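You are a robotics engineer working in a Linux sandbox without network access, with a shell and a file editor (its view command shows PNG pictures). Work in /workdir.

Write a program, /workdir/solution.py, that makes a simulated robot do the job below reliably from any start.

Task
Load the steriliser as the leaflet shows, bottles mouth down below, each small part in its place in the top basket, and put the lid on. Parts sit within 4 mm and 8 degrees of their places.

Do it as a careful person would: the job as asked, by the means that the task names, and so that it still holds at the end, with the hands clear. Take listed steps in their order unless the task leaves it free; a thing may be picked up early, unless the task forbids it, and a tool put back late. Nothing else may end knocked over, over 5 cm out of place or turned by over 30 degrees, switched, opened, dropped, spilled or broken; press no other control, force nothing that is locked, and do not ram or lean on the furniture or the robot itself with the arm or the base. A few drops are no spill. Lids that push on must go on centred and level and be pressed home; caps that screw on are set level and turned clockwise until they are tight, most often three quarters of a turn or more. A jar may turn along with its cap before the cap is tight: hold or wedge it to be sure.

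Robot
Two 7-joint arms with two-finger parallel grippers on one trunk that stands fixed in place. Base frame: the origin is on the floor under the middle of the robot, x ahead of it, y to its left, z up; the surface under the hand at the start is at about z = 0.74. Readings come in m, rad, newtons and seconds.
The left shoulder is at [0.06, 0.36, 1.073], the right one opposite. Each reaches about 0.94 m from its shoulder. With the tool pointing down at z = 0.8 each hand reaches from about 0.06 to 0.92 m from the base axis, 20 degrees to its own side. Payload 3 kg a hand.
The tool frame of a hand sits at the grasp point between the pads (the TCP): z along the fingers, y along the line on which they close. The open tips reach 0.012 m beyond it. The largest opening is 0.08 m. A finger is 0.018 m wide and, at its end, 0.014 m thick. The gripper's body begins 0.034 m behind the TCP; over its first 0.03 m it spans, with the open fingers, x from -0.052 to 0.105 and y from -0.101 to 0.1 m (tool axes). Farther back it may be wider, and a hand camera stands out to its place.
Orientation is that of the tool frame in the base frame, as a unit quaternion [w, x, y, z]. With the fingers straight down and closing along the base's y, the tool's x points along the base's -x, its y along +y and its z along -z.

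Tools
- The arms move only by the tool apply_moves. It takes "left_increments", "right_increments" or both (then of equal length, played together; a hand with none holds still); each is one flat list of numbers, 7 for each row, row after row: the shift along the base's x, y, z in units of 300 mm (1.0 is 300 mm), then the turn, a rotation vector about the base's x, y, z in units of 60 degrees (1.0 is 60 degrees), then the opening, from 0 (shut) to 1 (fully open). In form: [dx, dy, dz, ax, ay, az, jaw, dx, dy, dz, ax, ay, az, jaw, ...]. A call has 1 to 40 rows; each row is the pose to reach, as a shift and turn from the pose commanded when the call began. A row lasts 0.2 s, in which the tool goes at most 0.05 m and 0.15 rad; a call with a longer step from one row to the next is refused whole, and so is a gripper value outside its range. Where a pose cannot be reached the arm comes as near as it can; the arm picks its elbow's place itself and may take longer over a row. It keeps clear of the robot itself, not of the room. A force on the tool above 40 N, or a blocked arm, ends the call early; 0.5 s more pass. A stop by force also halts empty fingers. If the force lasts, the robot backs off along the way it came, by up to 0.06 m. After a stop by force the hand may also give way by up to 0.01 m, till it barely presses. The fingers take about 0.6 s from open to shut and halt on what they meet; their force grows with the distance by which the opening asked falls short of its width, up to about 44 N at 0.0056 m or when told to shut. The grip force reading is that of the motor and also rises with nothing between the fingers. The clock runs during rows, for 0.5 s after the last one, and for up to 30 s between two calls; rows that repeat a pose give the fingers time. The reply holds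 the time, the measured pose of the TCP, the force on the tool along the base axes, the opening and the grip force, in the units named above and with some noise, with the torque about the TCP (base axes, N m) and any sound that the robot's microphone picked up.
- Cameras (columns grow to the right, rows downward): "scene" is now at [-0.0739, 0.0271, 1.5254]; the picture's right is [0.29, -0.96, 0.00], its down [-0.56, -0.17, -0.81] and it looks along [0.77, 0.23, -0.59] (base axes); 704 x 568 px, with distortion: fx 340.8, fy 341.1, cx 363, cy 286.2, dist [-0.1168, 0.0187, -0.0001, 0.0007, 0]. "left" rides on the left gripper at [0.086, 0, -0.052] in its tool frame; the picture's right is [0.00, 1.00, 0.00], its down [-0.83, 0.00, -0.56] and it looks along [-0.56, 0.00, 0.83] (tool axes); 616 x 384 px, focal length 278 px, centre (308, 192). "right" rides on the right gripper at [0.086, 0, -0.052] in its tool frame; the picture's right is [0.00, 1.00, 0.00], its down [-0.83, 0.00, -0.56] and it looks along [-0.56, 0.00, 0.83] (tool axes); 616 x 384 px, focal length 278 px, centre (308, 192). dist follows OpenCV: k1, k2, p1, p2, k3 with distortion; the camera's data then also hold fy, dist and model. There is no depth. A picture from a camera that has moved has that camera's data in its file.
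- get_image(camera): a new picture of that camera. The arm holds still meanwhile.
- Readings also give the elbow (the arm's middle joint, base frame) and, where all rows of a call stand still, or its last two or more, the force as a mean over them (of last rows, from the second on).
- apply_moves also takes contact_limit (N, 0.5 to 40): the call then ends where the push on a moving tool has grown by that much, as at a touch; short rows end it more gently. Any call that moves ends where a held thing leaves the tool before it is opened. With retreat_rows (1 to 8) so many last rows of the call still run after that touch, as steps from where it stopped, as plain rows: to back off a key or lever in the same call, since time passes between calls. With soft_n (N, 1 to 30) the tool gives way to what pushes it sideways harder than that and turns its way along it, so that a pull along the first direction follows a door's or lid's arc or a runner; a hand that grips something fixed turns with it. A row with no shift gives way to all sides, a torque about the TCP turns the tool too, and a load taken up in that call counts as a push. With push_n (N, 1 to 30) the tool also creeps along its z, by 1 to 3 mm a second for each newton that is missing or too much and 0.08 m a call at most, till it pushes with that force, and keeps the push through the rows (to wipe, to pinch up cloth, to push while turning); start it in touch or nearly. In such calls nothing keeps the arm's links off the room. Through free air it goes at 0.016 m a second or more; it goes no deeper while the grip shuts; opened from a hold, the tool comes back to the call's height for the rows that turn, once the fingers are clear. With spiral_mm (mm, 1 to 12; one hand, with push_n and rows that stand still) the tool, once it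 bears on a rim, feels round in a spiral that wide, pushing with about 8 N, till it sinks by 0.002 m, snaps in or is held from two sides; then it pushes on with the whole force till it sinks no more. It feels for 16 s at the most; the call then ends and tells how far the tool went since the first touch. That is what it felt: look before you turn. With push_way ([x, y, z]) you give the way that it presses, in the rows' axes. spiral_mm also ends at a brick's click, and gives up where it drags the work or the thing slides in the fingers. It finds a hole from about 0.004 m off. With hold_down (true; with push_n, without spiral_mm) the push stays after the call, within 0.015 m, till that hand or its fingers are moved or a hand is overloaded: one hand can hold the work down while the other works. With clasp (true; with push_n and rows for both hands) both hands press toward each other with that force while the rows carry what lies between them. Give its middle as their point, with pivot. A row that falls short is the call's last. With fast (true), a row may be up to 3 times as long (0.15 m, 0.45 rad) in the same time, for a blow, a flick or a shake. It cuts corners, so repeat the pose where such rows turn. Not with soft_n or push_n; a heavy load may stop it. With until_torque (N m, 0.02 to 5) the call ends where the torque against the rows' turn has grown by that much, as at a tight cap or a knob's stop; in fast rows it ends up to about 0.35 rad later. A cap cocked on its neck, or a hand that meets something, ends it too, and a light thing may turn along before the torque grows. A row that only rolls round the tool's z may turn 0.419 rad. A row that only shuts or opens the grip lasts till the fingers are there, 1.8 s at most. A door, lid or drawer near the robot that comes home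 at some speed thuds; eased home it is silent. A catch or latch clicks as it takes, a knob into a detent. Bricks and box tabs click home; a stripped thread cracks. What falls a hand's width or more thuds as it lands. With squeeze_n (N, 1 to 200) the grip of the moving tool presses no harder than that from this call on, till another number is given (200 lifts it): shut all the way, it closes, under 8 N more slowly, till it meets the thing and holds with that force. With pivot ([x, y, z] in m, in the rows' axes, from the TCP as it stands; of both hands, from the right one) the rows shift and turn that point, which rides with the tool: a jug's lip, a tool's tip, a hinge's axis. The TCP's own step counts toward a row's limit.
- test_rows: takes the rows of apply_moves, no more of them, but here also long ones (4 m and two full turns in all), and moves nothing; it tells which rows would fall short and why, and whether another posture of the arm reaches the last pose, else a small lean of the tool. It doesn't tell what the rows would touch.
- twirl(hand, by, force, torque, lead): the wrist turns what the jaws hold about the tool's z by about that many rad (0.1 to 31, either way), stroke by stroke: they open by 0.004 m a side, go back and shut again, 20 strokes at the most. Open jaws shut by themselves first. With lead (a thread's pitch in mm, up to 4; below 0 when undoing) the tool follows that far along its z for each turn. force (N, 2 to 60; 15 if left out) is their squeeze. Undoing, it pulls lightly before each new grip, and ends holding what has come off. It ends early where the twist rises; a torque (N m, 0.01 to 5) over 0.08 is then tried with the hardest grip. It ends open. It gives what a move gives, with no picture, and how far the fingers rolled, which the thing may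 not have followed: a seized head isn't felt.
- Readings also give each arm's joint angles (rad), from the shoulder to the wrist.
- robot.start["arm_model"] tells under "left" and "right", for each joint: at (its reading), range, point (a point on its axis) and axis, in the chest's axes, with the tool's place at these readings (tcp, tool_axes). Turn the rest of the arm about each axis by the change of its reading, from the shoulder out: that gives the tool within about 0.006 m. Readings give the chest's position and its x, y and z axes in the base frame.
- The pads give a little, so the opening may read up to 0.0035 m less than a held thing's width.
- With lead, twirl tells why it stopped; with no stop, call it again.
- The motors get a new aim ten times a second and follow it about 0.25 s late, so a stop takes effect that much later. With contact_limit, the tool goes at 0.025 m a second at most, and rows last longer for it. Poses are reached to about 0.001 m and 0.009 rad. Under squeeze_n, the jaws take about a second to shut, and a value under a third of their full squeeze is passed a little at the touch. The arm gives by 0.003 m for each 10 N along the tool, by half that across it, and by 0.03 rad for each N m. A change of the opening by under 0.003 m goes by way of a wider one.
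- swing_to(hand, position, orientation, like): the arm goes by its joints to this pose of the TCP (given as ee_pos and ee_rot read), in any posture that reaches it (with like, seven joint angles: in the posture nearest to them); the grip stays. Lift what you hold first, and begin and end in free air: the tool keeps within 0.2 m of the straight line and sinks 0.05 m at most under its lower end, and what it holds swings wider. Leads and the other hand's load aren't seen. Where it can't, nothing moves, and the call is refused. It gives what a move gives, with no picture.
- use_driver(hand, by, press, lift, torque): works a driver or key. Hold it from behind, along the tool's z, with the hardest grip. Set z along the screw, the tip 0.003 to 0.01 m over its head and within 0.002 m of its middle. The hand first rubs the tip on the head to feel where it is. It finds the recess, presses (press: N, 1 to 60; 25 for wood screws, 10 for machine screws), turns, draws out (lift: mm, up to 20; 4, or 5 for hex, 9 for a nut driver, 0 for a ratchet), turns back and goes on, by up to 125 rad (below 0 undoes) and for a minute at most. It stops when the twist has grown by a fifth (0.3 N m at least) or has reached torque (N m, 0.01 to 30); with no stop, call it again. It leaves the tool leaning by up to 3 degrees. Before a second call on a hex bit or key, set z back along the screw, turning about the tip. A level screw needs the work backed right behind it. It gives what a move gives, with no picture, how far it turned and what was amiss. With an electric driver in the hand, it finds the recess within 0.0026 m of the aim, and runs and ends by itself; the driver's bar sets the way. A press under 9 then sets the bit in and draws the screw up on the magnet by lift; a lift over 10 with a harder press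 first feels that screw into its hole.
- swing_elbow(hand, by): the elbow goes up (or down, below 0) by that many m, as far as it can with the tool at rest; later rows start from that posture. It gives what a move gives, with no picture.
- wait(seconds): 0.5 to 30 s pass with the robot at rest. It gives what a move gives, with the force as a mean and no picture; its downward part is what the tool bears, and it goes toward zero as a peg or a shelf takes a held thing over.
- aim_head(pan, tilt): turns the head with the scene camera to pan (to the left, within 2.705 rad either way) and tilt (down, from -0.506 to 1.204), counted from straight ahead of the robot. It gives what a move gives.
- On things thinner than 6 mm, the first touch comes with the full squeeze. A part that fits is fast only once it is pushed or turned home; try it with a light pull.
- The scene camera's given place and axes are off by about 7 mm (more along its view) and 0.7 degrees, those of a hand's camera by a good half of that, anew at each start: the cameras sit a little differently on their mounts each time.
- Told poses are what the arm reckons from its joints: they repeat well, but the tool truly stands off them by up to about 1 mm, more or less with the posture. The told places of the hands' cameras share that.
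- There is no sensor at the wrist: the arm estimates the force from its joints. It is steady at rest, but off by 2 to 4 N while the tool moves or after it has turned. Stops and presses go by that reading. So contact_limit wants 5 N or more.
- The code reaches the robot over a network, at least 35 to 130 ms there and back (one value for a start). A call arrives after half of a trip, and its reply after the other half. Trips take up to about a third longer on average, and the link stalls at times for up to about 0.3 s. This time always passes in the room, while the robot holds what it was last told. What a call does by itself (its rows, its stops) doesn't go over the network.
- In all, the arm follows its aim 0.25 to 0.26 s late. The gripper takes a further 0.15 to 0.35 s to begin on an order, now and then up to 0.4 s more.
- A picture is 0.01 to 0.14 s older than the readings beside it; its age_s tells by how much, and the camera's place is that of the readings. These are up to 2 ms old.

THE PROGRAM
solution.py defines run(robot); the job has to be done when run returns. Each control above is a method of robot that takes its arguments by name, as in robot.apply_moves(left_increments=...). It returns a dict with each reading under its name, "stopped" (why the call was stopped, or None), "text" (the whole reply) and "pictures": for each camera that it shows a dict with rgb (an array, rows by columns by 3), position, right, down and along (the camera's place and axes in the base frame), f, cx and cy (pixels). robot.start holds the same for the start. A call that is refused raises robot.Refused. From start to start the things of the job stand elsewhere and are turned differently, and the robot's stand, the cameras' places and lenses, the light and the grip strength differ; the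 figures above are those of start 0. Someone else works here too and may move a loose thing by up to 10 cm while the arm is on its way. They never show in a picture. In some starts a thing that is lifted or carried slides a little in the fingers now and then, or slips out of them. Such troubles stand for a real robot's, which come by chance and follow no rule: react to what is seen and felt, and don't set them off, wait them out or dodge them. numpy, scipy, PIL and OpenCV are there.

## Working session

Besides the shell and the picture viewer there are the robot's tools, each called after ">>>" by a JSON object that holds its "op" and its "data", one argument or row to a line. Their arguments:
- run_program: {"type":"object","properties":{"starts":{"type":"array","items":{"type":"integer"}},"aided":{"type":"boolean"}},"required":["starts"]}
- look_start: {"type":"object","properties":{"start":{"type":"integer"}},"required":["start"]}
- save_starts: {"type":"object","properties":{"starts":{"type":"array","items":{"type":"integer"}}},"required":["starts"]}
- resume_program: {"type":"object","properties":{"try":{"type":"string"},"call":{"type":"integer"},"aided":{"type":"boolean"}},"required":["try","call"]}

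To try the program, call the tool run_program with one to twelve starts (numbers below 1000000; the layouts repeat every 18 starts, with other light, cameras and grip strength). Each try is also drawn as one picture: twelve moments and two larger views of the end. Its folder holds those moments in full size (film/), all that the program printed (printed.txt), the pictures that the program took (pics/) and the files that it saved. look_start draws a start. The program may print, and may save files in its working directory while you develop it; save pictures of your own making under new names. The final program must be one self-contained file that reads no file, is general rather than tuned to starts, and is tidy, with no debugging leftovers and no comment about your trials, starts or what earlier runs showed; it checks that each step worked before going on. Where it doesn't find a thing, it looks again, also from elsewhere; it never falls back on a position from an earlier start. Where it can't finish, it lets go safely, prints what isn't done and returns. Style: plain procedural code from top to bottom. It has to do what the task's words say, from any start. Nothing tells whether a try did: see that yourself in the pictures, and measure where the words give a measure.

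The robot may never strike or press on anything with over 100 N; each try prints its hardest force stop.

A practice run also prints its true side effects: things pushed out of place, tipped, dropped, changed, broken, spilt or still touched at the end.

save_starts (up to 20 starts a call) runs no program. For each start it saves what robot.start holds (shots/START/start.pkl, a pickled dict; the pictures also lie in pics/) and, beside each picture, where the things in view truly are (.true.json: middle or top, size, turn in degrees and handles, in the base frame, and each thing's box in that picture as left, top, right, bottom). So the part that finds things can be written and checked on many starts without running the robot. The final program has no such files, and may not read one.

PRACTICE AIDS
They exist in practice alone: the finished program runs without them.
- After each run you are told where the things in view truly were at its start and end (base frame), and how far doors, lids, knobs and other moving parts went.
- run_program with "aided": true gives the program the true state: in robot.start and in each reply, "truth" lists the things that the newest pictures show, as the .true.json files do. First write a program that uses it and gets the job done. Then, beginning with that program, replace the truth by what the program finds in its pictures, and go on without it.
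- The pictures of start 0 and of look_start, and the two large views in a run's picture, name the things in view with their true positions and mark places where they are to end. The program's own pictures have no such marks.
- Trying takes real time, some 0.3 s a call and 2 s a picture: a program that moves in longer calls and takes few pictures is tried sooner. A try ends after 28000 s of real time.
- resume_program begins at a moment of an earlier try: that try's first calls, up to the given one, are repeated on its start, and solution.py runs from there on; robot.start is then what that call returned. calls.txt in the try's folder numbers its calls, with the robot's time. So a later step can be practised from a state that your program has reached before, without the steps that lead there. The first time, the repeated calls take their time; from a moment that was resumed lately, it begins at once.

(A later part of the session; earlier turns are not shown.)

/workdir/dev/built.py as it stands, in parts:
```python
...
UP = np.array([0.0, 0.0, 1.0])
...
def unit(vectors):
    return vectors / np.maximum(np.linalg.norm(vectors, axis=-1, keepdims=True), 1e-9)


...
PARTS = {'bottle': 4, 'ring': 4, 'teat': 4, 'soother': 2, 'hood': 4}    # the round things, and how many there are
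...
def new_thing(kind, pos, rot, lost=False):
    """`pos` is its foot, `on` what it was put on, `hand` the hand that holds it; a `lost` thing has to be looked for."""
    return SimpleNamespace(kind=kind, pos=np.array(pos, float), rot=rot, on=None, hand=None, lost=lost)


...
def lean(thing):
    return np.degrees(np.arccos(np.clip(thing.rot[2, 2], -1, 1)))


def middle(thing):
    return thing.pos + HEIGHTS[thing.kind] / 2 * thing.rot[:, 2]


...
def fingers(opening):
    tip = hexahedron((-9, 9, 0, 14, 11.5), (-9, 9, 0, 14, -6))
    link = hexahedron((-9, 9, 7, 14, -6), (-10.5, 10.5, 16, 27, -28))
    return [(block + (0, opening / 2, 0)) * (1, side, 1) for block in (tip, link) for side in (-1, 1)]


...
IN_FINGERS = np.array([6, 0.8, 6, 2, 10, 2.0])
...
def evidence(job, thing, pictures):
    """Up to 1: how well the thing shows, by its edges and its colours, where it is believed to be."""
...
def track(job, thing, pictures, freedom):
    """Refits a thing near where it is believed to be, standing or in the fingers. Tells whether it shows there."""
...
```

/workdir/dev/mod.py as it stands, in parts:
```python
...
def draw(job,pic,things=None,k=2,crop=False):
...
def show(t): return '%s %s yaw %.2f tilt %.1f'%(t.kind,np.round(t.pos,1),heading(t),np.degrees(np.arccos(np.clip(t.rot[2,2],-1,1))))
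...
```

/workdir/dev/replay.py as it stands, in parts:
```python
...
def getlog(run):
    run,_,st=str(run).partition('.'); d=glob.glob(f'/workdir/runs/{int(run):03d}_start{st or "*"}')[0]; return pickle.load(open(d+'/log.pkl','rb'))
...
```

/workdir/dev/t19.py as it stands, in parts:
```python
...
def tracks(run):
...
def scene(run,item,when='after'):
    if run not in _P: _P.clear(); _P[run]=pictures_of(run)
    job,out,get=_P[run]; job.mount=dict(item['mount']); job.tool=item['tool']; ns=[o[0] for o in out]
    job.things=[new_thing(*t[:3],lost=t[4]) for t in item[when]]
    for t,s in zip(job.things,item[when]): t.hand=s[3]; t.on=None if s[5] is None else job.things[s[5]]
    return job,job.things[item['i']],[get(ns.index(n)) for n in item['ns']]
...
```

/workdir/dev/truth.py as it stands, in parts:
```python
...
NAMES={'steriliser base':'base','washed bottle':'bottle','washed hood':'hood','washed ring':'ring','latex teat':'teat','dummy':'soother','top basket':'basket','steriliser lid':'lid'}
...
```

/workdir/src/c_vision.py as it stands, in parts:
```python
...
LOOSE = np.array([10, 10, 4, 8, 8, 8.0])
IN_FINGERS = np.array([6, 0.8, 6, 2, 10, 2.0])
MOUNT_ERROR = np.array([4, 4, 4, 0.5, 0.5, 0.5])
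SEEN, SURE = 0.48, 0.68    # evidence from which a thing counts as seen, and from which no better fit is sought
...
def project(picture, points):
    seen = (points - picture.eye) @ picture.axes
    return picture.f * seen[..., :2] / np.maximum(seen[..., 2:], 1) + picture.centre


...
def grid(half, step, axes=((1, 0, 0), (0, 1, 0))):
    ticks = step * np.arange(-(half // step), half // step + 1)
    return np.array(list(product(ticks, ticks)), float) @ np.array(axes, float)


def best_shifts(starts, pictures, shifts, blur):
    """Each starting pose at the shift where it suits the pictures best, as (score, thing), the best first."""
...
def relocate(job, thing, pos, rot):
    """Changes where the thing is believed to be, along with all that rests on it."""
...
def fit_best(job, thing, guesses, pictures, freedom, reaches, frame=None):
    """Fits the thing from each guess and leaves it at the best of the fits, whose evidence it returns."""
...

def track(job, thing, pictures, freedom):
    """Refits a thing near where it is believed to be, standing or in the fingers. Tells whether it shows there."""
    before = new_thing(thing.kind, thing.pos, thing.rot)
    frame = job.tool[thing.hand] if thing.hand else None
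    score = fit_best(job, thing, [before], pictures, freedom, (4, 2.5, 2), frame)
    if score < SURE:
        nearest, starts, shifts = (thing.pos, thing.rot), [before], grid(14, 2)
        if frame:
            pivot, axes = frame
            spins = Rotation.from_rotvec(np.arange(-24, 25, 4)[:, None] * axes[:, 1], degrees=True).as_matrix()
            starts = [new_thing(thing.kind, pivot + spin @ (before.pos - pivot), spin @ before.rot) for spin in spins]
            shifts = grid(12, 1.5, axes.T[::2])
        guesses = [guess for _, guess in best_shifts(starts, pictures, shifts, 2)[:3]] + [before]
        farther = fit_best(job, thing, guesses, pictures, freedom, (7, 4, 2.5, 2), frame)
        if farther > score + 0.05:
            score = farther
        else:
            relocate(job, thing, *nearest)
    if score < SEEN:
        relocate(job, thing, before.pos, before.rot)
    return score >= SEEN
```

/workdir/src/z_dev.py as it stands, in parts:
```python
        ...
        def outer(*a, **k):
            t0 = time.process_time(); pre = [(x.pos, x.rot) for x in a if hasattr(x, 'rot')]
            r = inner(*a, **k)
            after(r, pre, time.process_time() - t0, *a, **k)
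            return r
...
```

View /tmp/a.png

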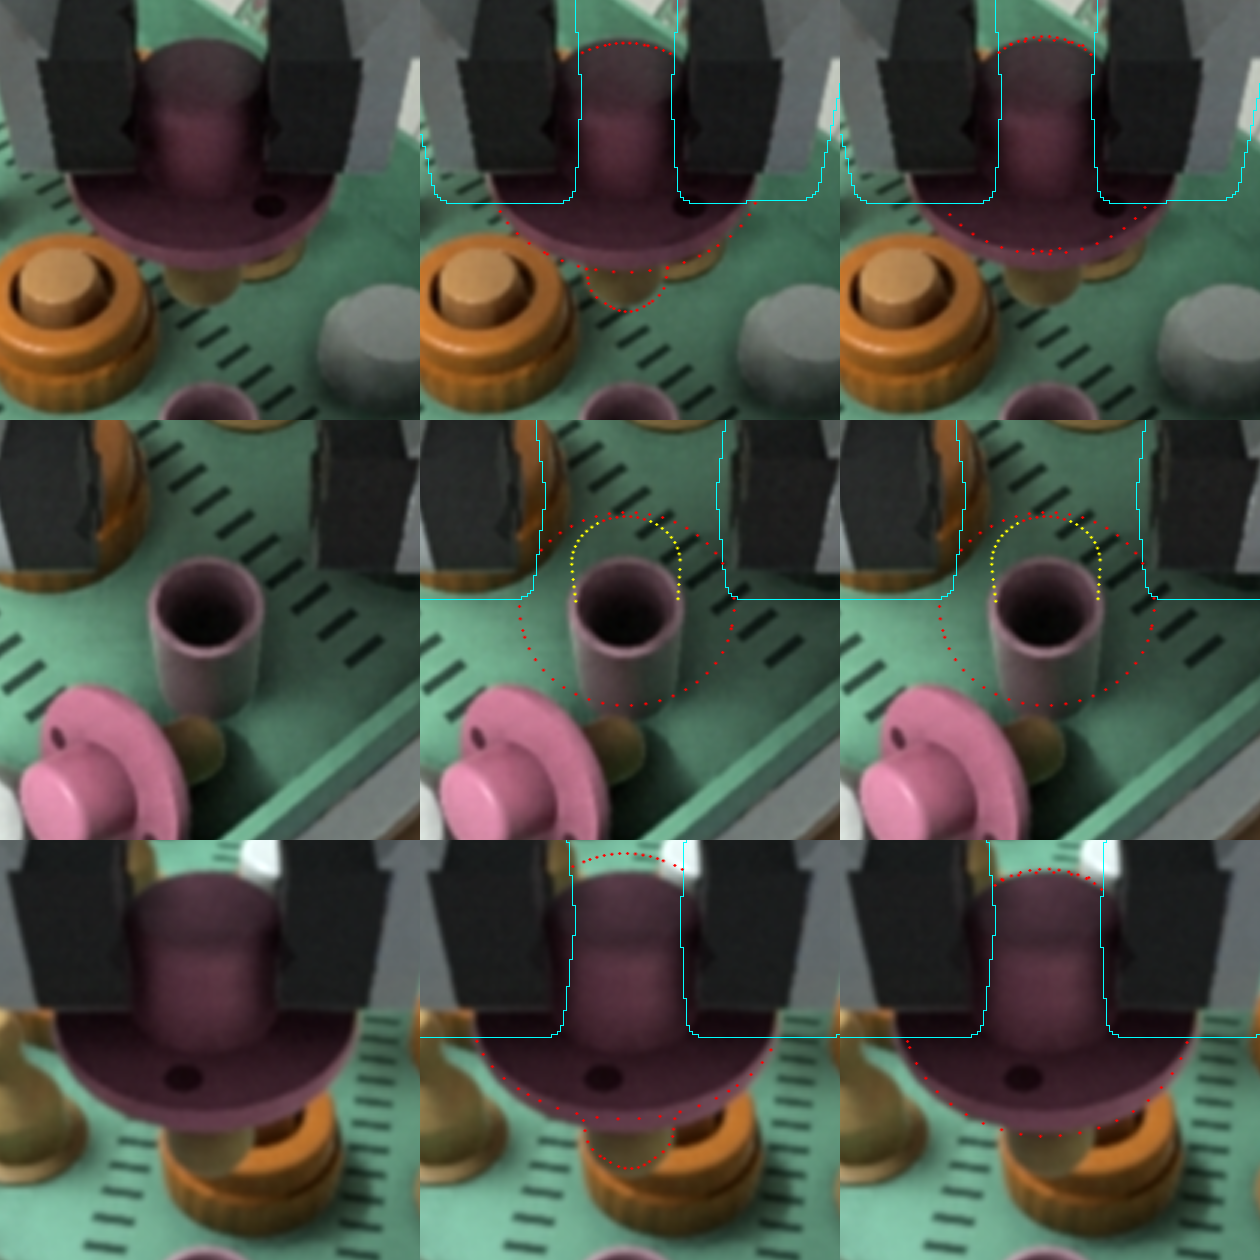

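```bash
cd /workdir/dev && cat truth.py | head -40; cat replay.py; ls /workdir/runs | tr '\n' ' '; cat > t25.py <<'E'
from t19 import *
for r in sys.argv[1:]:
    try: print(r,len(tracks(r)),flush=True)
    except Exception as e: print(r,'ERR',e)
E
(python3 t25.py 12.6 12.7 12.9 12.10 13.1 13.11 13.13 15.17 15.3 15.4 15.8 > /tmp/a.txt 2>&1 & sleep 2; python3 t25.py 16.30 16.32 16.33 16.100 16.101 16.103 16.104 16.105 11.0 11.2 > /tmp/b.txt 2>&1; wait; cat /tmp/a.txt /tmp/b.txt | tr '\n' ';')
```

```text
from replay import *
NAMES={'steriliser base':'base','washed bottle':'bottle','washed hood':'hood','washed ring':'ring','latex teat':'teat','dummy':'soother','top basket':'basket','steriliser lid':'lid'}
H={k:SKINS[k][:,2].max() for k in SKINS}
def true_things(truth,maxtilt=2):
    out=[]
    for t in truth or []:
        k=NAMES.get(t['name'])
        if k and t['tilt']<=maxtilt:
            p=np.array(t['centre'])*1000; p[2]-=H[k]/2; out.append(new_thing(k,p,turn('z',t['yaw'])))
    return out
def mounts(run):
    L=[l for l in open(glob.glob('/workdir/runs/%03d_start%s/printed.txt'%(int(run.split('.')[0]),run.split('.')[1]))[0])]
    f=lambda l:np.array(l[l.index('[')+1:l.index(']')].split(),float)
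    return {'left':f([l for l in L if l.startswith('left [')][0]),'right':f([l for l in L if l.startswith('[')][0])}
from mod import *
class End(Exception): pass
def getlog(run):
    run,_,st=str(run).partition('.'); d=glob.glob(f'/workdir/runs/{int(run):03d}_start{st or "*"}')[0]; return pickle.load(open(d+'/log.pkl','rb'))
def unpack(r):
    r=dict(r)
    if r.get('pictures'): r['pictures']={c:{**p,'rgb':cv2.imdecode(p['rgb'],1)} for c,p in r['pictures'].items()}
    return r
class Player:
    Refused=KeyError
    def __init__(s,run,stop=None): s.start,s.log=getlog(run); s.i=0; s.stop=stop or len(s.log); s.last=None
    def __getattr__(s,name):
        def call(**kw):
            if s.i>=s.stop or s.log[s.i][0]!=name: raise End(f'{s.i} {name}')
            s.i+=1; s.last=unpack(s.log[s.i-1][2]); return s.last
        return call
def pictures_of(run,job=None):
    """all pictures of a run with call number and truth"""
    pl=Player(run); job=job or begin(pl); out=[]
    for n,(name,kw,r) in enumerate(pl.log):
        if 'left_ee_pos' in r: take_readings(job,r)
        if name=='get_image':
            h=kw['camera']; out.append((n+1,h,r,job.tool[h],job.width[h]))
    def get(k):
        n,h,r,tool,w=out[k]; p=aim(job,new_picture(job,h,unpack(r)['pictures'][h],tool,w)); p.truth=r.get('truth'); p.n=n; return p
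    return job,out,get
def play(run,stop=None,hook=None):
    pl=Player(run,stop); J=[]; b=built.begin; ph=built.photograph
    def begin2(r): J.append(b(r)); J[0].shots=[]; return J[0]
    def photo(job,hand):
        if hook and job.shots: hook(job,job.shots[-1])
        p=ph(job,hand); p.truth=pl.last.get('truth'); p.n=pl.i; job.shots.append(p); return p
    built.begin=begin2; built.photograph=photo
    try: built.run(pl)
    except End as e: print('end of log',e)
    except Exception: import traceback; traceback.print_exc()
    built.begin=b; built.photograph=ph
    return J[0]
002_start0 003_start0 004_start0 005_start0 006_start0 007_start0 007_start2 007_start5 007_start7 008_start1 008_start10 008_start11 008_start3 008_start4 008_start6 008_start8 008_start9 009_start7 010_start7 011_start0 011_start2 012_start10 012_start6 012_start7 012_start9 013_start1 013_start11 013_start13 013_start17 014_start17 015_start17 015_start3 015_start4 015_start5 015_start8 016_start100 016_start101 016_start102 016_start103 016_start104 016_start105 016_start30 016_start32 016_start33 016_start34 
Still running in the background as job /tmp/bash_jobs.1000/4727ea0330e5 (pid 5749).
```

```bash
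cd /workdir/dev && cat /tmp/a.txt /tmp/b.txt | tr '\n' ';'; cat > t26.py <<'E'
"""re-run recorded single-picture track calls with the current code and compare with the truth: t26.py kinds held|free [runs]"""
from t19 import *
from multiprocessing import Pool
np.set_printoptions(suppress=True,linewidth=200,precision=1)
RUNS=['%d.%s'%(int(d.split('/')[-2][:3]),d.split('start')[-1].split('/')[0]) for d in sorted(glob.glob('/workdir/runs/*/tracks.pkl')) if int(d.split('/')[-2][:3])>=11]
kinds=sys.argv[1].split(','); held=sys.argv[2]=='held'
def one(run):
    out=[]
    for k,it in enumerate([i for i in tracks(run) if i['kind'] in kinds]):
        if it['fn']!='track' or len(it['ns'])!=1 or bool(it['before'][it['i']][3])!=held: continue
        job,t,P=scene(run,it,'before'); b=new_thing(t.kind,t.pos,t.rot)
        ok=built.track(job,t,P,IN_FINGERS if held else it['arg']); ev=evidence(job,t,P)
        T=[x for x in P[0].truth or [] if NAMES.get(x['name'])==t.kind and np.linalg.norm(np.array(x['centre'])*1000-middle(b))<25]
        ax=job.tool[t.hand][1] if held else np.eye(3)
        err=(middle(t)-np.array(T[0]['centre'])*1000)@ax if T else None
        out.append((run,k,t.kind,ok,ev,(t.pos-b.pos)@ax,np.degrees(Rotation.from_matrix(t.rot@b.rot.T).magnitude()),err,lean(t)-T[0]['tilt'] if T else None))
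    return out
if __name__=='__main__':
    with Pool(2) as p: R=sum(p.map(one,sys.argv[3].split(',') if len(sys.argv)>3 else RUNS,1),[])
    for kind in kinds:
        r=[x for x in R if x[2]==kind]; e=np.array([np.r_[x[7],x[8]] for x in r if x[7] is not None and x[3]]).reshape(-1,4); ev=np.array([x[4] for x in r])
        print(kind,'n',len(r),'truth',len(e),'ev q',np.round(np.quantile(ev,[0,.05,.5])*100),'err mean',e.mean(0) if len(e) else '','sd',e.std(0) if len(e) else '')
        for x in r:
            if not x[3] or x[4]<0.53 or x[6]>4 or np.linalg.norm(x[5])>3.5 or x[7] is not None and (np.linalg.norm(x[7])>3 or abs(x[8])>4):
                print('   ',x[0],x[1],'' if x[3] else 'UNSEEN','%.2f'%x[4],'moved',x[5],'%.0f'%x[6],'err',x[7],'' if x[8] is None else '%.0f'%x[8])
E
time python3 t26.py soother,teat,ring,hood,bottle,basket,lid held
```

```text
12.6 111;12.7 118;12.9 105;12.10 105;13.1 109;13.11 103;13.13 115;15.17 105;15.3 105;152 apply_moves;15.4 53;15.8 108;156 apply_moves;16.30 54;16.32 105;16.33 169;16.100 111;16.101 109;16.103 109;16.104 109;16.105 127;11.0 105;11.2 116;soother n 59 truth 2 ev q [57. 63. 73.] err mean [-0.2 -0.1  0.6 -0.3] sd [0.  0.2 0.1 0.6]
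    13.1 63  0.77 moved [-0.9  0.7  5.7] 0 err None 
    13.17 62  0.66 moved [-1.2 -0.1  1.4] 6 err None 
    16.101 55  0.80 moved [ 5.7  0.9 -1.4] 6 err None 
    16.102 59  0.76 moved [-13.3   0.    2.4] 18 err None 
    16.102 61  0.76 moved [13.4 -0.  -0.5] 19 err None 
    16.105 61  0.72 moved [-16.   -0.2   1.2] 19 err None 
    16.105 63  0.68 moved [-3.   0.3  2.7] 0 err None 
    16.105 74  0.77 moved [-12.2   0.2   0.2] 16 err None 
    16.105 78  0.66 moved [13.4  0.6  2. ] 26 err None 
    16.33 59  0.74 moved [-16.2   0.5   2.3] 19 err None 
    16.33 70  0.69 moved [-13.5   0.9   1.4] 16 err None 
    16.33 83  0.71 moved [-11.6   0.8   0.7] 15 err None 
    16.33 101  0.75 moved [-14.9   0.    1. ] 18 err None 
    16.34 61  0.80 moved [-20.3   0.5   5.6] 16 err None 
teat n 101 truth 78 ev q [60. 63. 74.] err mean [-0.2  0.2  0.1  1.3] sd [1.2 0.5 0.6 3.2]
    11.0 43  0.78 moved [-2.6  0.1  1.4] 3 err [-3.4  0.7  1.4] 3
    12.10 47  0.79 moved [-2.4 -0.5  1.2] 5 err [-3.8 -0.5  1.4] 4
    12.6 47  0.63 moved [-0.6  0.6  0.2] 4 err [-0.3  0.3  0.7] 3
    12.9 43  0.79 moved [-3.4  0.1  0.5] 2 err [-4.1  0.7  1.8] 0
    13.1 55  0.73 moved [ 2.   0.5 -1.2] 7 err [ 0.6  1.3 -0.6] 5
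    15.8 54  0.72 moved [ 1.2  0.2 -0.7] 4 err [-0.5  0.1  0.4] 2
    16.103 47  0.79 moved [-3.6  0.4  4. ] 2 err [-3.9 -0.5  1.4] -1
    16.103 49  0.73 moved [ 3.4  0.2 -1.4] 0 err [-0.7 -0.2  0.2] -5
    16.103 53  0.63 moved [1.4 0.1 0.4] 7 err [-0.4 -0.6  0.3] 7
    16.105 43  0.68 moved [ 3.2  0.9 -1.2] 18 err [-2.2  1.2  1. ] 19
    16.105 45  0.75 moved [ 0.6 -0.7 -0. ] 1 err [-2.3 -0.3  0.4] -17
    16.33 51  0.73 moved [ 0.3  0.1 -0.5] 4 err [-0.6  0.2  0.3] 2
ring n 102 truth 102 ev q [63. 67. 77.] err mean [ 0.4  0.2 -0.7  1.1] sd [0.6 0.5 0.5 0.7]
hood n 89 truth 89 ev q [57. 65. 77.] err mean [ 0.2  0.2 -0.6  1.6] sd [0.8 0.5 0.5 1.3]
    12.7 71  0.73 moved [-1.5  0.8  0.8] 5 err [ 0.1 -0.1 -1.2] 4
    13.17 70  0.87 moved [-1.   0.4  0.9] 5 err [ 0.3  0.5 -1.7] 5
    13.17 75  0.88 moved [-1.   0.1  0.3] 5 err [ 0.   0.5 -1. ] 5
    13.17 77  0.76 moved [-0.3  0.2 -0. ] 0 err [ 0.   0.2 -1.4] -5
    15.17 67  0.74 moved [-1.5  0.1 -0. ] 5 err [ 0.1  0.7 -1.5] 5
    15.5 70  0.74 moved [-0.1 -0.6  1.2] 4 err [-0.9 -0.1  0.2] 1
    15.8 66  0.78 moved [-1.7  0.7  0.5] 5 err [-0.6  1.  -1.4] 5
bottle n 102 truth 102 ev q [59. 64. 72.] err mean [-0.   0.1 -0.3  0.3] sd [0.6 0.5 0.5 0.8]
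    12.6 3  0.77 moved [-0.9 -0.1  6.2] 1 err [-0.   0.7  0.3] -1
    15.4 12  0.70 moved [-6.7 -0.5 -0.2] 8 err [ 0.2 -0.5 -1. ] 7
basket n 25 truth 0 ev q [72. 73. 77.] err mean  sd 
lid n 27 truth 0 ev q [48. 50. 75.] err mean  sd 
    12.7 102  0.50 moved [-1.7  0.1  1. ] 2 err None 
    12.7 106  0.48 moved [ 5.3  0.3 -4.7] 1 err None 
    15.5 101  0.55 moved [-4.9  0.4  3. ] 1 err None 
    15.5 103  0.59 moved [-2.3  0.5  5. ] 4 err None 
    16.100 100  0.50 moved [-0.   0.6  0.5] 1 err None 
    16.102 96  0.66 moved [-4.5 -0.   4.9] 2 err None 
    16.103 99  0.65 moved [-7.   0.3  5.5] 1 err None 
    16.104 98  0.77 moved [-3.6  0.3  0. ] 2 err None 
real	0m25.148s
user	0m47.108s
sys	0m1.274s
```

```bash
cd /workdir/dev && cat > t27.py <<'E'
"""true displacement in hand at the first in-hand picture after each pick"""
from t19 import *
np.set_printoptions(suppress=True,linewidth=200,precision=1)
RUNS=['%d.%s'%(int(d.split('/')[-2][:3]),d.split('start')[-1].split('/')[0]) for d in sorted(glob.glob('/workdir/runs/*/tracks.pkl')) if int(d.split('/')[-2][:3])>=11]
A={}
for run in RUNS:
    st,log=getlog(run); prev=None
    for it in tracks(run):
        s=it['before'][it['i']]
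        if it['fn']!='track': continue
        if s[3] and prev!=it['i']:
            b=new_thing(*s[:3])
            T=[x for x in log[it['ns'][0]-1][2].get('truth') or [] if NAMES.get(x['name'])==b.kind and np.linalg.norm(np.array(x['centre'])*1000-middle(b))<25]
            if T:
                d=np.array(T[0]['centre'])*1000-middle(b); ax=it['tool'][s[3]][1]; fw=unit(ax[:,0]*(1,1,0)); d=np.array([d@fw,d@ax[:,1],d[2]])
                A.setdefault(b.kind,[]).append(np.r_[d,T[0]['tilt']])
                if np.linalg.norm(d)>2.8 or T[0]['tilt']>3: print(run,it['ns'],b.kind,d,T[0]['tilt'],'lean %.0f'%lean(b),'tool tilt %.0f'%np.degrees(np.arctan2(ax[2,0],-ax[2,2])))
        if s[3]: prev=it['i']
        elif it['i']==prev: prev=None
for k,a in A.items(): a=np.array(a); print(k,len(a),a.mean(0),a.std(0))
E
python3 t27.py
```

```text
12.6 [30] bottle [-1.4 -0.6 -5.5] 2 lean 0 tool tilt -15
16.100 [140] teat [ 0.6  0.8 -3.1] 2 lean 0 tool tilt 16
16.102 [127] ring [-0.5  0.1 -2.9] 0 lean 0 tool tilt -5
16.103 [164] teat [-0.5  0.8 -2.6] 3 lean 0 tool tilt -5
bottle 100 [-0.2 -0.  -0.5  0.1] [0.7 0.4 0.7 0.3]
ring 100 [-0.2  0.  -0.4  0. ] [0.6 0.5 0.5 0.2]
teat 73 [0.  0.1 0.2 0.9] [0.6 0.5 0.8 0.9]
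hood 86 [ 0.1 -0.  -0.6  0.1] [0.7 0.5 0.6 0.4]
soother 2 [0.1 0.6 0.7 0.5] [0.2 0.2 0.2 0.5]
```

```bash
cd /workdir && python3 - <<'E'
p='src/c_vision.py'; s=open(p).read()
a=s.index('def track('); 
new='''def track(job, thing, pictures, freedom):
    """Refits a thing near where it is believed to be, standing or in the fingers. Tells whether it shows there."""
    before, frame = new_thing(thing.kind, thing.pos, thing.rot), None
    searches = [(SURE, [before], grid(14, 2))]
    if thing.hand:    # it may have slid down between the pads; a turn is rare, and easily imagined
        pivot, across = job.tool[thing.hand][0], job.tool[thing.hand][1][:, 1]
        frame = pivot, np.array([np.cross(across, UP), across, UP]).T
        spins = Rotation.from_rotvec(np.outer(np.arange(-24, 25, 4), across), degrees=True).as_matrix()
        turned = [new_thing(thing.kind, pivot + spin @ (before.pos - pivot), spin @ before.rot) for spin in spins]
        searches = [(SURE, [before], np.outer(np.arange(-14, 15), UP)), (SEEN, turned, grid(9, 1.5, frame[1].T[::2]))]
    score = fit_best(job, thing, [before], pictures, freedom, (4, 2.5, 2), frame)
    for enough, starts, shifts in searches:
        if score < enough:
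            nearest = thing.pos, thing.rot
            guesses = [guess for _, guess in best_shifts(starts, pictures, shifts, 2)[:3]] + [before]
            farther = fit_best(job, thing, guesses, pictures, freedom, (7, 4, 2.5, 2), frame)
            if farther > score + 0.05:
                score = farther
            else:
                relocate(job, thing, *nearest)
    if score < SEEN:
        relocate(job, thing, before.pos, before.rot)
    return score >= SEEN
'''
s=s[:a]+new
s=s.replace("IN_FINGERS = np.array([6, 0.8, 6, 2, 10, 2.0])","IN_FINGERS = np.array([1.5, 0.8, 5, 1.5, 2, 2.0])")
open(p,'w').write(s)
E
tail -c 300 src/c_vision.py | head -3; head -c 200 src/d_motion.py; cd dev;  python3 t26.py soother,teat,ring,hood,bottle,basket,lid held
```

```text
t(job, thing, guesses, pictures, freedom, (7, 4, 2.5, 2), frame)
            if farther > score + 0.05:
                score = farther

# ---------------------------------------------------------------------------------------------------- clearance

MAP_CORNER, MAP_SIZE, CELL = np.array([100.0, -900.0]), (520, 900), 2.0
WALL_X = 1035soother n 59 truth 2 ev q [55. 61. 71.] err mean [-0.2 -0.1  0.6 -0.3] sd [0.  0.2 0.2 0.6]
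    13.1 63  0.76 moved [-1.   0.6  5.8] 0 err None 
    16.101 55  0.78 moved [ 4.5  0.7 -1.3] 4 err None 
teat n 101 truth 78 ev q [52. 61. 73.] err mean [ 0.1  0.2 -0.  -0.3] sd [0.8 0.5 0.5 2.1]
    16.103 49  0.70 moved [1.4 0.4 0.6] 1 err [-2.8 -0.3  2.2] -4
    16.105 43  0.52 moved [-0.   0.9 -1. ] 1 err [0.5 1.3 0.3] 1
    16.105 45  0.76 moved [ 0.3 -0.6  0.1] 1 err [-2.4 -0.3  0.5] -17
ring n 102 truth 102 ev q [63. 66. 77.] err mean [ 0.4  0.2 -0.7  1. ] sd [0.6 0.5 0.5 0.6]
hood n 89 truth 89 ev q [57. 65. 77.] err mean [ 0.2  0.2 -0.6  0.6] sd [0.7 0.5 0.5 0.9]
    13.17 77  0.77 moved [-0.4  0.2 -0. ] 0 err [ 0.   0.2 -1.4] -5
bottle n 102 truth 102 ev q [59. 63. 71.] err mean [-0.   0.1 -0.3  0.2] sd [0.6 0.5 0.5 0.2]
    12.6 3  0.76 moved [-0.8 -0.2  6.2] 1 err [-0.   0.7  0.3] -1
basket n 25 truth 0 ev q [72. 73. 77.] err mean  sd 
lid n 27 truth 0 ev q [50. 50. 75.] err mean  sd 
    12.7 102  0.50 moved [-1.3  0.2  0.7] 2 err None 
    12.7 106  0.50 moved [ 5.6  0.2 -4.9] 1 err None 
    15.5 101  0.55 moved [-5.   0.4  3.7] 0 err None 
    15.5 103  0.53 moved [-0.2 -0.4 -0.2] 1 err None 
    16.100 100  0.50 moved [-0.   0.6  0.5] 1 err None 
    16.102 96  0.67 moved [-4.5 -0.3  4.8] 1 err None 
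    16.103 99  0.68 moved [-7.  -0.3  7.4] 2 err None 
    16.104 96  0.52 moved [-0.   0.3 -1.3] 1 err None 
```

```bash
cd /workdir/dev && for r in 100 104 103; do awk '/^lid /{f=1} f' ../runs/016_start$r/printed.txt | grep -v "^ *$" | grep -v "track3 [^l]" | cut -c1-110; done; cat > t28.py <<'E'
"""re-run track on chosen items and draw: t28.py RUN:index ..."""
from t19 import *
ims=[]
for a in sys.argv[2:]:
    run,k=a.split(':'); it=[i for i in tracks(run) if i['kind'] in sys.argv[1].split(',')][int(k)]
    job,t,P=scene(run,it,'before'); b=t.pos; ok=built.track(job,t,P,IN_FINGERS if t.hand else it['arg']); print(a,ok,show(t),(t.pos-b).round(1),'%.2f'%evidence(job,t,P))
    im=draw(job,P[0],[t],k=1) if t.kind not in PARTS else cv2.resize(draw(job,P[0],[t],k=4,crop=True),(616,384))
    ims.append(im[::-1,::-1])
ims+=[ims[0]*0]*(len(ims)%2)
cv2.imwrite('/tmp/a.png',np.vstack([np.hstack(ims[i:i+2]) for i in range(0,len(ims),2)])[...,::-1])
E
python3 t28.py soother,teat,ring,hood,bottle,basket,lid 16.101:55 16.104:96 15.5:103 16.100:100
```

```text
lid left [927. 519. 740.] lean 0 [0. 0.] cost 109 tip 42+0 yaw -140 tilt 45 w 34 cpu 0.2
   track1 lid 0.83 [-0.1 -0.1 -0.2] [0.2 0.2 0.1]
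   in hand lid 0.67 [-0.1  0.4  0.3] [-0.6 -0.9  1.1]
   track1 basket 0.84 [ 0.1 -0.5 -0. ] [0.1 0.  0.1]
   let go [ 0.4 -0.6  0.8] drop 0 yaw -152 tilt 46
   track1 lid 0.72 [-0.9 -0.7  1.6] [-0.3 -0.1  0. ]
   track3 lid 0.78 [-0.7  0.9  0.2] [-0.  -1.   0.1]
LOOK [654.  98. 860.] cpu 1 ba 1.4/0.1/0.2 li 1.7/1.9/1.2 bo 1.6/-1.2/1.5 bo 0.9/-0.9/0.6 bo 0.7/-1.1/0.6 bo 1
lid left [653.  97. 916.] lean 1 [0. 0.] cost 16 tip 42+2 yaw 50 tilt 0 w 34 cpu 0.3
   track1 lid 0.65 [-0.5 -0.8  0.3] [ 0.  -0.2 -0.1]
   in hand lid 0.50 [-0.   0.6  0.5] [ 0.8 -0.3 -0.1]
   track1 basket 0.74 [-1.4  1.3 -0.1] [-0.3 -0.1 -0.2]
   let go [ 0.3 -0.6 -0.2] drop 0 yaw 50 tilt 1
   track1 lid 0.69 [ 0.3  1.6 -0. ] [-0.  -0.1 -0.2]
   track3 lid 0.83 [ 0.5 -0.2 -0.4] [0.1 0.2 0.2]
LOOK [654.  98. 860.] cpu 1 ba 0.8/-0.0/0.1 li 1.8/-0.4/0.1 bo 1.6/-1.2/1.5 bo 0.9/-0.9/0.6 bo 0.7/-1.1/0.6 bo
The steriliser is loaded and its lid is on.
calls 278 time [643.1] cpu 55
lid left [911. 446. 740.] lean 0 [0. 0.] cost 67 tip 42+0 yaw -170 tilt 35 w 34 cpu 0.2
   track1 lid 0.75 [-0.9  0.3 -0. ] [-0.1 -0.1 -0. ]
   in hand lid 0.58 [0.6 0.4 0.8] [-0.2 -0.2  0. ]
   track1 basket 0.78 [-0.6 -0.1  0.1] [-0.2  0.1 -0.1]
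   in hand lid 0.58 [-1.3  0.1 -2.4] [-0.1  0.5 -0. ]
   track1 basket 0.75 [-0.2  0.2  0. ] [-0.1  0.   0. ]
   in hand lid 0.77 [-3.6  0.3  0. ] [-0.8 -1.5  0.8]
   track1 basket 0.70 [ 0.3 -0.4 -0.3] [-0.1  0.  -0.1]
   let go [-0.6 -1.1 -2. ] drop 0 yaw -158 tilt 36
   track1 lid 0.73 [-0.2 -0.  -0.3] [-0.1 -0.  -0. ]
   track3 lid 0.78 [0.2 0.1 0.6] [-0.  -0.1 -0. ]
LOOK [638.  29. 860.] cpu 1 ba 0.9/0.1/0.3 li 1.7/0.2/0.1 bo 0.5/-0.5/0.4 bo 0.7/-0.5/1.3 bo 0.5/-0.8/0.2 bo 0
The steriliser is loaded and its lid is on.
calls 267 time [593.5] cpu 56
lid left [934. 516. 740.] lean 0 [0. 0.] cost 111 tip 42+0 yaw -160 tilt 40 w 34 cpu 0.2
   track1 lid 0.84 [ 0.3  0.5 -0.3] [0.1 0.1 0.1]
   in hand lid 0.65 [-7.   0.3  5.5] [ 0.2  0.8 -0.5]
   track1 basket 0.82 [ 0.3 -0.6 -0. ] [ 0.1 -0.2  0.1]
   let go [-0.7 -0.5 -1.2] drop 0 yaw -167 tilt 39
   track1 lid 0.66 [0.9 0.7 0. ] [ 0.2 -0.  -1. ]
   track3 lid 0.75 [-0.8 -0.6  0.2] [-0.2 -0.   0.4]
LOOK [652.  98. 860.] cpu 1 ba 1.1/0.2/0.1 li 0.3/0.3/0.1 bo 1.0/-0.7/1.1 bo 1.5/-0.1/0.4 bo 0.6/-0.3/0.2 bo 0
The steriliser is loaded and its lid is on.
calls 276 time [642.7] cpu 56
16.101:55 True soother [695.5 222.3 959.9] yaw 73.52 tilt 4.2 [3.1 1.2 3.3] 0.78
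16.104:96 True lid [635.4  27.2 956.9] yaw -73.24 tilt 0.9 [-0.6 -0.6  1.1] 0.52
15.5:103 True lid [661.3  75.6 956.6] yaw -99.65 tilt 0.2 [-0.4  0.2 -0. ] 0.53
16.100:100 True lid [654.7  97.2 955.5] yaw -99.95 tilt 1.1 [-0.4  0.4 -0.5] 0.50
```

View /tmp/a.png

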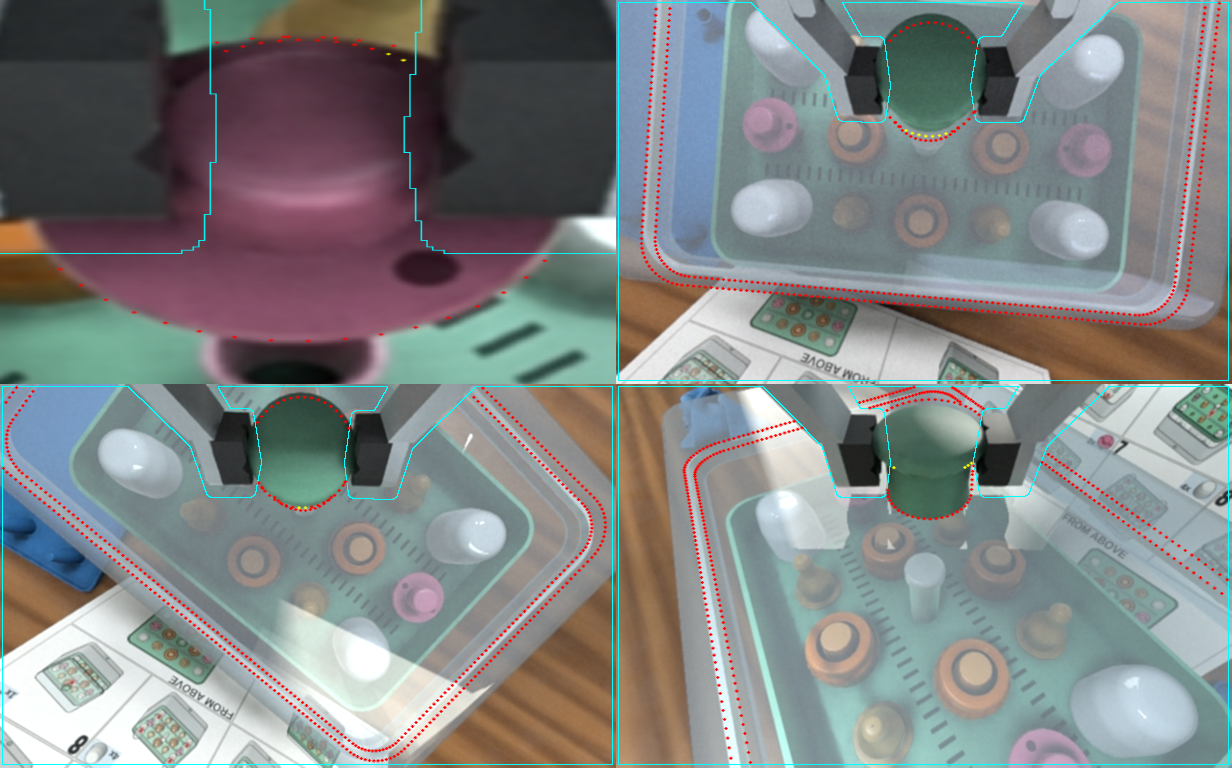

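```bash
cd /workdir && python3 - <<'E'
p='src/c_vision.py'; s=open(p).read()
a=s.index("    if thing.hand:    # it may have slid"); b=s.index("    score = fit_best(job, thing, [before], pictures, freedom, (4, 2.5, 2), frame)")
s=s[:a]+'''    if thing.hand:    # it may have slid down between the pads; a small part's turn is rare, and easily imagined
        pivot, across = job.tool[thing.hand][0], job.tool[thing.hand][1][:, 1]
        frame, (step, enough) = (pivot, np.c_[np.cross(across, UP), across, UP]), (4, SEEN) if small else (1, SURE)
        spins = Rotation.from_rotvec(np.outer(np.arange(-6, 7) * step, across), degrees=True).as_matrix()
        turned = [new_thing(thing.kind, pivot + spin @ (before.pos - pivot), spin @ before.rot) for spin in spins]
        searches = [(SURE, [before], np.outer(np.arange(-14, 15), UP)), (enough, turned, grid(9, 1, frame[1].T[::2]))]
'''+s[b:]
s=s.replace("    before, frame = new_thing(thing.kind, thing.pos, thing.rot), None\n","    before, frame, small = new_thing(thing.kind, thing.pos, thing.rot), None, thing.kind in PARTS\n")
s=s.replace("""best_shifts(starts, pictures, shifts, 2)[:3]] + [before]
            farther = fit_best(job, thing, guesses, pictures, freedom, (7, 4, 2.5, 2), frame)
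""","""best_shifts(starts, pictures, shifts, 2)[:4]] + [before]
            farther = fit_best(job, thing, guesses, pictures, freedom, (7, 4, 2.5, 2), frame)
""")
open(p,'w').write(s)
E
cd dev; python3 t26.py soother,teat,ring,hood,bottle,basket,lid held | tail -11; sed -i 's/freedom, (7, 4, 2.5, 2), frame)/freedom, (4, 2.5, 2), frame)/' ../src/c_vision.py;  python3 t26.py soother,teat,ring,hood,bottle,basket,lid held
```

```text
bottle n 102 truth 102 ev q [59. 63. 71.] err mean [-0.   0.1 -0.3  0.2] sd [0.6 0.5 0.5 0.2]
    12.6 3  0.76 moved [-0.8 -0.2  6.2] 1 err [-0.   0.7  0.3] -1
basket n 25 truth 0 ev q [72. 73. 77.] err mean  sd 
lid n 27 truth 0 ev q [48. 51. 77.] err mean  sd 
    12.7 102  0.50 moved [-1.3  0.2  0.7] 2 err None 
    12.7 106  0.48 moved [ 5.4  0.3 -4.7] 1 err None 
    15.5 101  0.54 moved [-3.6  0.6  7.3] 6 err None 
    16.102 96  0.67 moved [-4.5 -0.3  4.8] 1 err None 
    16.103 99  0.68 moved [-7.  -0.3  7.4] 2 err None 
    16.104 96  0.79 moved [-4.6  0.7 -2.3] 2 err None 
    16.104 98  0.77 moved [-3.6  0.3  0. ] 2 err None 
soother n 59 truth 2 ev q [55. 61. 70.] err mean [-0.2 -0.1  0.6 -0.3] sd [0.  0.2 0.2 0.6]
    13.1 63  0.76 moved [-1.   0.6  5.8] 0 err None 
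teat n 101 truth 78 ev q [52. 63. 74.] err mean [-0.   0.2  0.  -0.3] sd [0.9 0.5 0.6 2.1]
    12.6 47  0.79 moved [-2.7  0.2  1.2] 1 err [-3.9  0.3  1.5] -1
    16.103 49  0.70 moved [1.4 0.4 0.6] 1 err [-2.8 -0.3  2.2] -4
    16.105 43  0.52 moved [-0.   0.9 -1. ] 1 err [0.5 1.3 0.3] 1
    16.105 45  0.76 moved [ 0.3 -0.6  0.1] 1 err [-2.4 -0.3  0.5] -17
ring n 102 truth 102 ev q [63. 66. 77.] err mean [ 0.4  0.2 -0.7  1. ] sd [0.6 0.5 0.5 0.6]
hood n 89 truth 89 ev q [57. 65. 77.] err mean [ 0.2  0.2 -0.6  0.6] sd [0.7 0.5 0.5 0.9]
    13.17 77  0.77 moved [-0.4  0.2 -0. ] 0 err [ 0.   0.2 -1.4] -5
bottle n 102 truth 102 ev q [59. 63. 71.] err mean [-0.   0.1 -0.3  0.2] sd [0.6 0.5 0.5 0.2]
    12.6 3  0.77 moved [-0.8 -0.2  6.2] 1 err [-0.   0.7  0.3] -1
basket n 25 truth 0 ev q [72. 73. 77.] err mean  sd 
lid n 27 truth 0 ev q [48. 51. 77.] err mean  sd 
    12.7 102  0.50 moved [-1.3  0.2  0.7] 2 err None 
    12.7 106  0.48 moved [ 5.3  0.3 -4.7] 1 err None 
    15.5 101  0.53 moved [-5.1  0.3  3.9] 0 err None 
    16.102 96  0.68 moved [-4.4 -0.3  4.7] 1 err None 
    16.103 99  0.67 moved [-6.9 -0.3  7.4] 1 err None 
    16.104 96  0.79 moved [-4.6  0.6 -2.4] 2 err None 
    16.104 98  0.77 moved [-3.5  0.2 -0. ] 2 err None 
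```

```bash
cd /workdir/dev; sed -i 's/farther > score + 0.05/farther > score + 0.1/' ../src/c_vision.py;  python3 t26.py soother,teat,ring,hood,bottle,basket,lid held | grep -v "^ring\|^basket\|^hood\|^bottle"; python3 t26.py soother,teat,ring,hood,bottle,basket,lid,base free
```

```text
soother n 59 truth 2 ev q [55. 61. 70.] err mean [-0.2 -0.1  0.6 -0.3] sd [0.  0.2 0.2 0.6]
    13.1 63  0.76 moved [-1.   0.6  5.8] 0 err None 
teat n 101 truth 78 ev q [52. 61. 74.] err mean [-0.   0.2  0.  -0.3] sd [0.9 0.5 0.6 2.1]
    12.6 47  0.79 moved [-2.7  0.2  1.2] 1 err [-3.9  0.3  1.5] -1
    16.103 49  0.70 moved [1.4 0.4 0.6] 1 err [-2.8 -0.3  2.2] -4
    16.105 43  0.52 moved [-0.   0.9 -1. ] 1 err [0.5 1.3 0.3] 1
    16.105 45  0.76 moved [ 0.3 -0.6  0.1] 1 err [-2.4 -0.3  0.5] -17
    13.17 77  0.77 moved [-0.4  0.2 -0. ] 0 err [ 0.   0.2 -1.4] -5
    12.6 3  0.77 moved [-0.8 -0.2  6.2] 1 err [-0.   0.7  0.3] -1
lid n 27 truth 0 ev q [42. 49. 77.] err mean  sd 
    12.7 102  0.50 moved [-1.3  0.2  0.7] 2 err None 
    12.7 106  0.48 moved [ 5.3  0.3 -4.7] 1 err None 
    15.5 101 UNSEEN 0.42 moved [0. 0. 0.] 0 err None 
    15.5 103  0.53 moved [-0.2 -0.4 -0.2] 1 err None 
    16.100 95  0.77 moved [-2.4  0.8  3.3] 1 err None 
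    16.102 96  0.68 moved [-4.4 -0.3  4.7] 1 err None 
    16.104 96  0.79 moved [-4.6  0.6 -2.4] 2 err None 
    16.104 98  0.77 moved [-3.5  0.2 -0. ] 2 err None 
soother n 108 truth 5 ev q [-3.  1. 77.] err mean [-0.1 -0.1  0.1  0.2] sd [0.3 0.5 0.3 0.2]
    11.2 69  0.80 moved [-9.1  6.7  0.5] 0 err None 
    11.2 73  0.77 moved [-6.9  6.3  0.2] 0 err None 
    16.105 71  0.78 moved [ -5.1 -13.9  -0.4] 0 err None 
    16.33 67  0.78 moved [ -2.6 -13.8  -0.4] 0 err None 
    16.33 75  0.51 moved [-0.6  0.5  0.1] 0 err None 
    16.33 80  0.66 moved [ -6.  -14.3  -0.2] 0 err None 
    16.33 93 UNSEEN 0.04 moved [0. 0. 0.] 0 err None 
    16.33 94 UNSEEN 0.01 moved [0. 0. 0.] 0 err None 
    16.33 95 UNSEEN 0.02 moved [0. 0. 0.] 0 err None 
    16.33 111 UNSEEN -0.02 moved [0. 0. 0.] 0 err None 
    16.33 112 UNSEEN -0.03 moved [0. 0. 0.] 0 err None 
    16.33 113 UNSEEN -0.03 moved [0. 0. 0.] 0 err None 
    16.34 69 UNSEEN 0.00 moved [0. 0. 0.] 0 err None 
    16.34 70 UNSEEN 0.00 moved [0. 0. 0.] 0 err None 
    16.34 71 UNSEEN 0.00 moved [0. 0. 0.] 0 err None 
teat n 196 truth 146 ev q [-0. 66. 81.] err mean [-0.1  0.1  0.3  0.2] sd [0.5 0.5 0.4 0.3]
    11.2 57  0.82 moved [-9.   8.2 -0.1] 0 err [-0.7 -0.4  0.2] 0
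    12.7 44 UNSEEN -0.00 moved [0. 0. 0.] 0 err None 
    13.13 59 UNSEEN 0.02 moved [0. 0. 0.] 0 err None 
    13.13 60 UNSEEN 0.01 moved [0. 0. 0.] 0 err None 
    13.13 61 UNSEEN 0.01 moved [0. 0. 0.] 0 err None 
ring n 201 truth 201 ev q [66. 76. 81.] err mean [-0.   0.1  0.5  0.2] sd [0.6 0.5 0.4 0.3]
    11.2 27  0.83 moved [-8.1  9.9  0.5] 0 err [-1.3 -0.5  0.8] 0
    11.2 31  0.84 moved [-5.5 10.2  0.4] 0 err [-1.5 -0.2  0.7] 0
    11.2 35  0.86 moved [-2.9 10.6  0.3] 0 err [-0.7 -1.   0.6] 0
    11.2 43  0.81 moved [-8.9 10.5  0.4] 0 err [-0.4  0.1  0.7] 0
hood n 172 truth 170 ev q [-0. 78. 92.] err mean [-0.   0.1  0.8  0.2] sd [0.6 0.6 0.4 0.5]
    11.2 85  0.93 moved [-9.1 11.7  0.6] 0 err [-0.5 -0.5  1.1] 0
    13.17 86 UNSEEN -0.00 moved [0. 0. 0.] 0 err None 
    16.101 67 UNSEEN -0.00 moved [0. 0. 0.] 0 err None 
bottle n 204 truth 198 ev q [39. 53. 82.] err mean [-0.   0.1  0.2  0.2] sd [0.6 0.6 0.4 0.4]
    11.2 9  0.53 moved [ 0.2 -0.3  0. ] 0 err [-0.1 -0.6 -0.5] 0
    11.2 14  0.85 moved [-9.4 14.2 -0.1] 0 err [-0.9 -0.8  0.1] 0
    11.2 17  0.50 moved [ 2.5 -0.7  0.2] 2 err [ 0.2 -1.  -0.3] 2
    12.10 10  0.71 moved [-7.   0.5  0.7] 4 err [-0.1 -0.3  0.1] 4
    12.6 18  0.53 moved [0.6 0.5 0.6] 1 err [-0.4 -0.4  0.1] 1
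    13.1 18  0.49 moved [-0.3 -0.2  0.3] 0 err [-0.9  1.  -0.2] 0
    13.11 17  0.51 moved [-0.4  0.1  0.5] 0 err [ 0.1 -1.2  0. ] 0
    15.5 18 UNSEEN 0.39 moved [0. 0. 0.] 0 err [ 0.3 -0.  -0.5] 0
    15.5 19 UNSEEN 0.39 moved [0. 0. 0.] 0 err [ 0.3 -0.  -0.5] 0
    15.5 20 UNSEEN 0.40 moved [0. 0. 0.] 0 err [ 0.3 -0.  -0.5] 0
    16.103 9 UNSEEN 0.50 moved [0. 0. 0.] 0 err [ 1.3 -0.1 -0.5] 0
    16.103 10 UNSEEN 0.50 moved [0. 0. 0.] 0 err [ 1.3 -0.1 -0.5] 0
    16.103 11 UNSEEN 0.52 moved [0. 0. 0.] 0 err [ 1.3 -0.1 -0.5] 0
basket n 424 truth 15 ev q [ 0. 76. 81.] err mean [0.2 0.  0.4 0.1] sd [0.4 0.6 0.1 0. ]
    13.1 24 UNSEEN 0.04 moved [0. 0. 0.] 0 err None 
    15.8 24 UNSEEN 0.00 moved [0. 0. 0.] 0 err None 
lid n 44 truth 0 ev q [48. 63. 74.] err mean  sd 
    12.7 107  0.48 moved [1.3 0.3 0.1] 1 err None 
base n 95 truth 95 ev q [67. 72. 81.] err mean [0.2 0.1 0.  0. ] sd [0.8 0.6 0.  0. ]
```

```bash
cd /workdir/dev; sed -i 's/farther > score + 0.1:/farther > score + (0.1 if small else 0.02):/' ../src/c_vision.py;  python3 t26.py basket,lid held; python3 t26.py basket,lid,base free; cat > t29.py <<'E'
from t19 import *
np.set_printoptions(suppress=True,linewidth=200,precision=1)
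run='16.34'; it=[i for i in tracks(run) if i['fn']=='find_part'][-1]
job,t,P=scene(run,it,'after'); print(show(t),t.rot[:,2],[show(x) for x in job.things[:3]])
for p in P: print([ (x['centre'],x['tilt']) for x in p.truth if x['name']=='dummy'])
ims=[]
for p in P:
    c=project(p,middle(t)).astype(int); R=50; k=4; im=np.pad(draw(job,p,[t],k=k),((R*k,R*k),(R*k,R*k),(0,0))); ims.append(im[c[1]*k:(c[1]+2*R)*k,c[0]*k:(c[0]+2*R)*k][::-1,::-1])
cv2.imwrite('/tmp/a.png',np.hstack(ims)[...,::-1])
E
python3 t29.py
```

```text
basket n 25 truth 0 ev q [72. 73. 77.] err mean  sd 
lid n 27 truth 0 ev q [48. 51. 77.] err mean  sd 
    12.7 22  0.50 moved [-1.3  0.2  0.7] 2 err None 
    12.7 26  0.48 moved [ 5.3  0.3 -4.7] 1 err None 
    15.5 22  0.53 moved [-5.1  0.3  3.9] 0 err None 
    16.102 23  0.68 moved [-4.4 -0.3  4.7] 1 err None 
    16.103 22  0.67 moved [-6.9 -0.3  7.4] 1 err None 
    16.104 24  0.79 moved [-4.6  0.6 -2.4] 2 err None 
    16.104 26  0.77 moved [-3.5  0.2 -0. ] 2 err None 
basket n 424 truth 15 ev q [ 0. 76. 81.] err mean [0.2 0.  0.4 0.1] sd [0.4 0.6 0.1 0. ]
    13.1 8 UNSEEN 0.04 moved [0. 0. 0.] 0 err None 
    15.8 8 UNSEEN 0.00 moved [0. 0. 0.] 0 err None 
lid n 44 truth 0 ev q [48. 63. 74.] err mean  sd 
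    12.7 27  0.48 moved [1.3 0.3 0.1] 1 err None 
base n 95 truth 95 ev q [67. 72. 81.] err mean [0.2 0.1 0.  0. ] sd [0.8 0.6 0.  0. ]
soother [616.1 -97.7 895.7] yaw -87.53 tilt 59.0 [-0.9 -0.   0.5] ['mat [ 701. -321.  740.] yaw -90.01 tilt 0.0', 'base [613.4  17.3 740. ] yaw -85.49 tilt 0.0', 'basket [613.6  18.6 890.3] yaw -85.35 tilt 0.1']
[]
[]
[]
```

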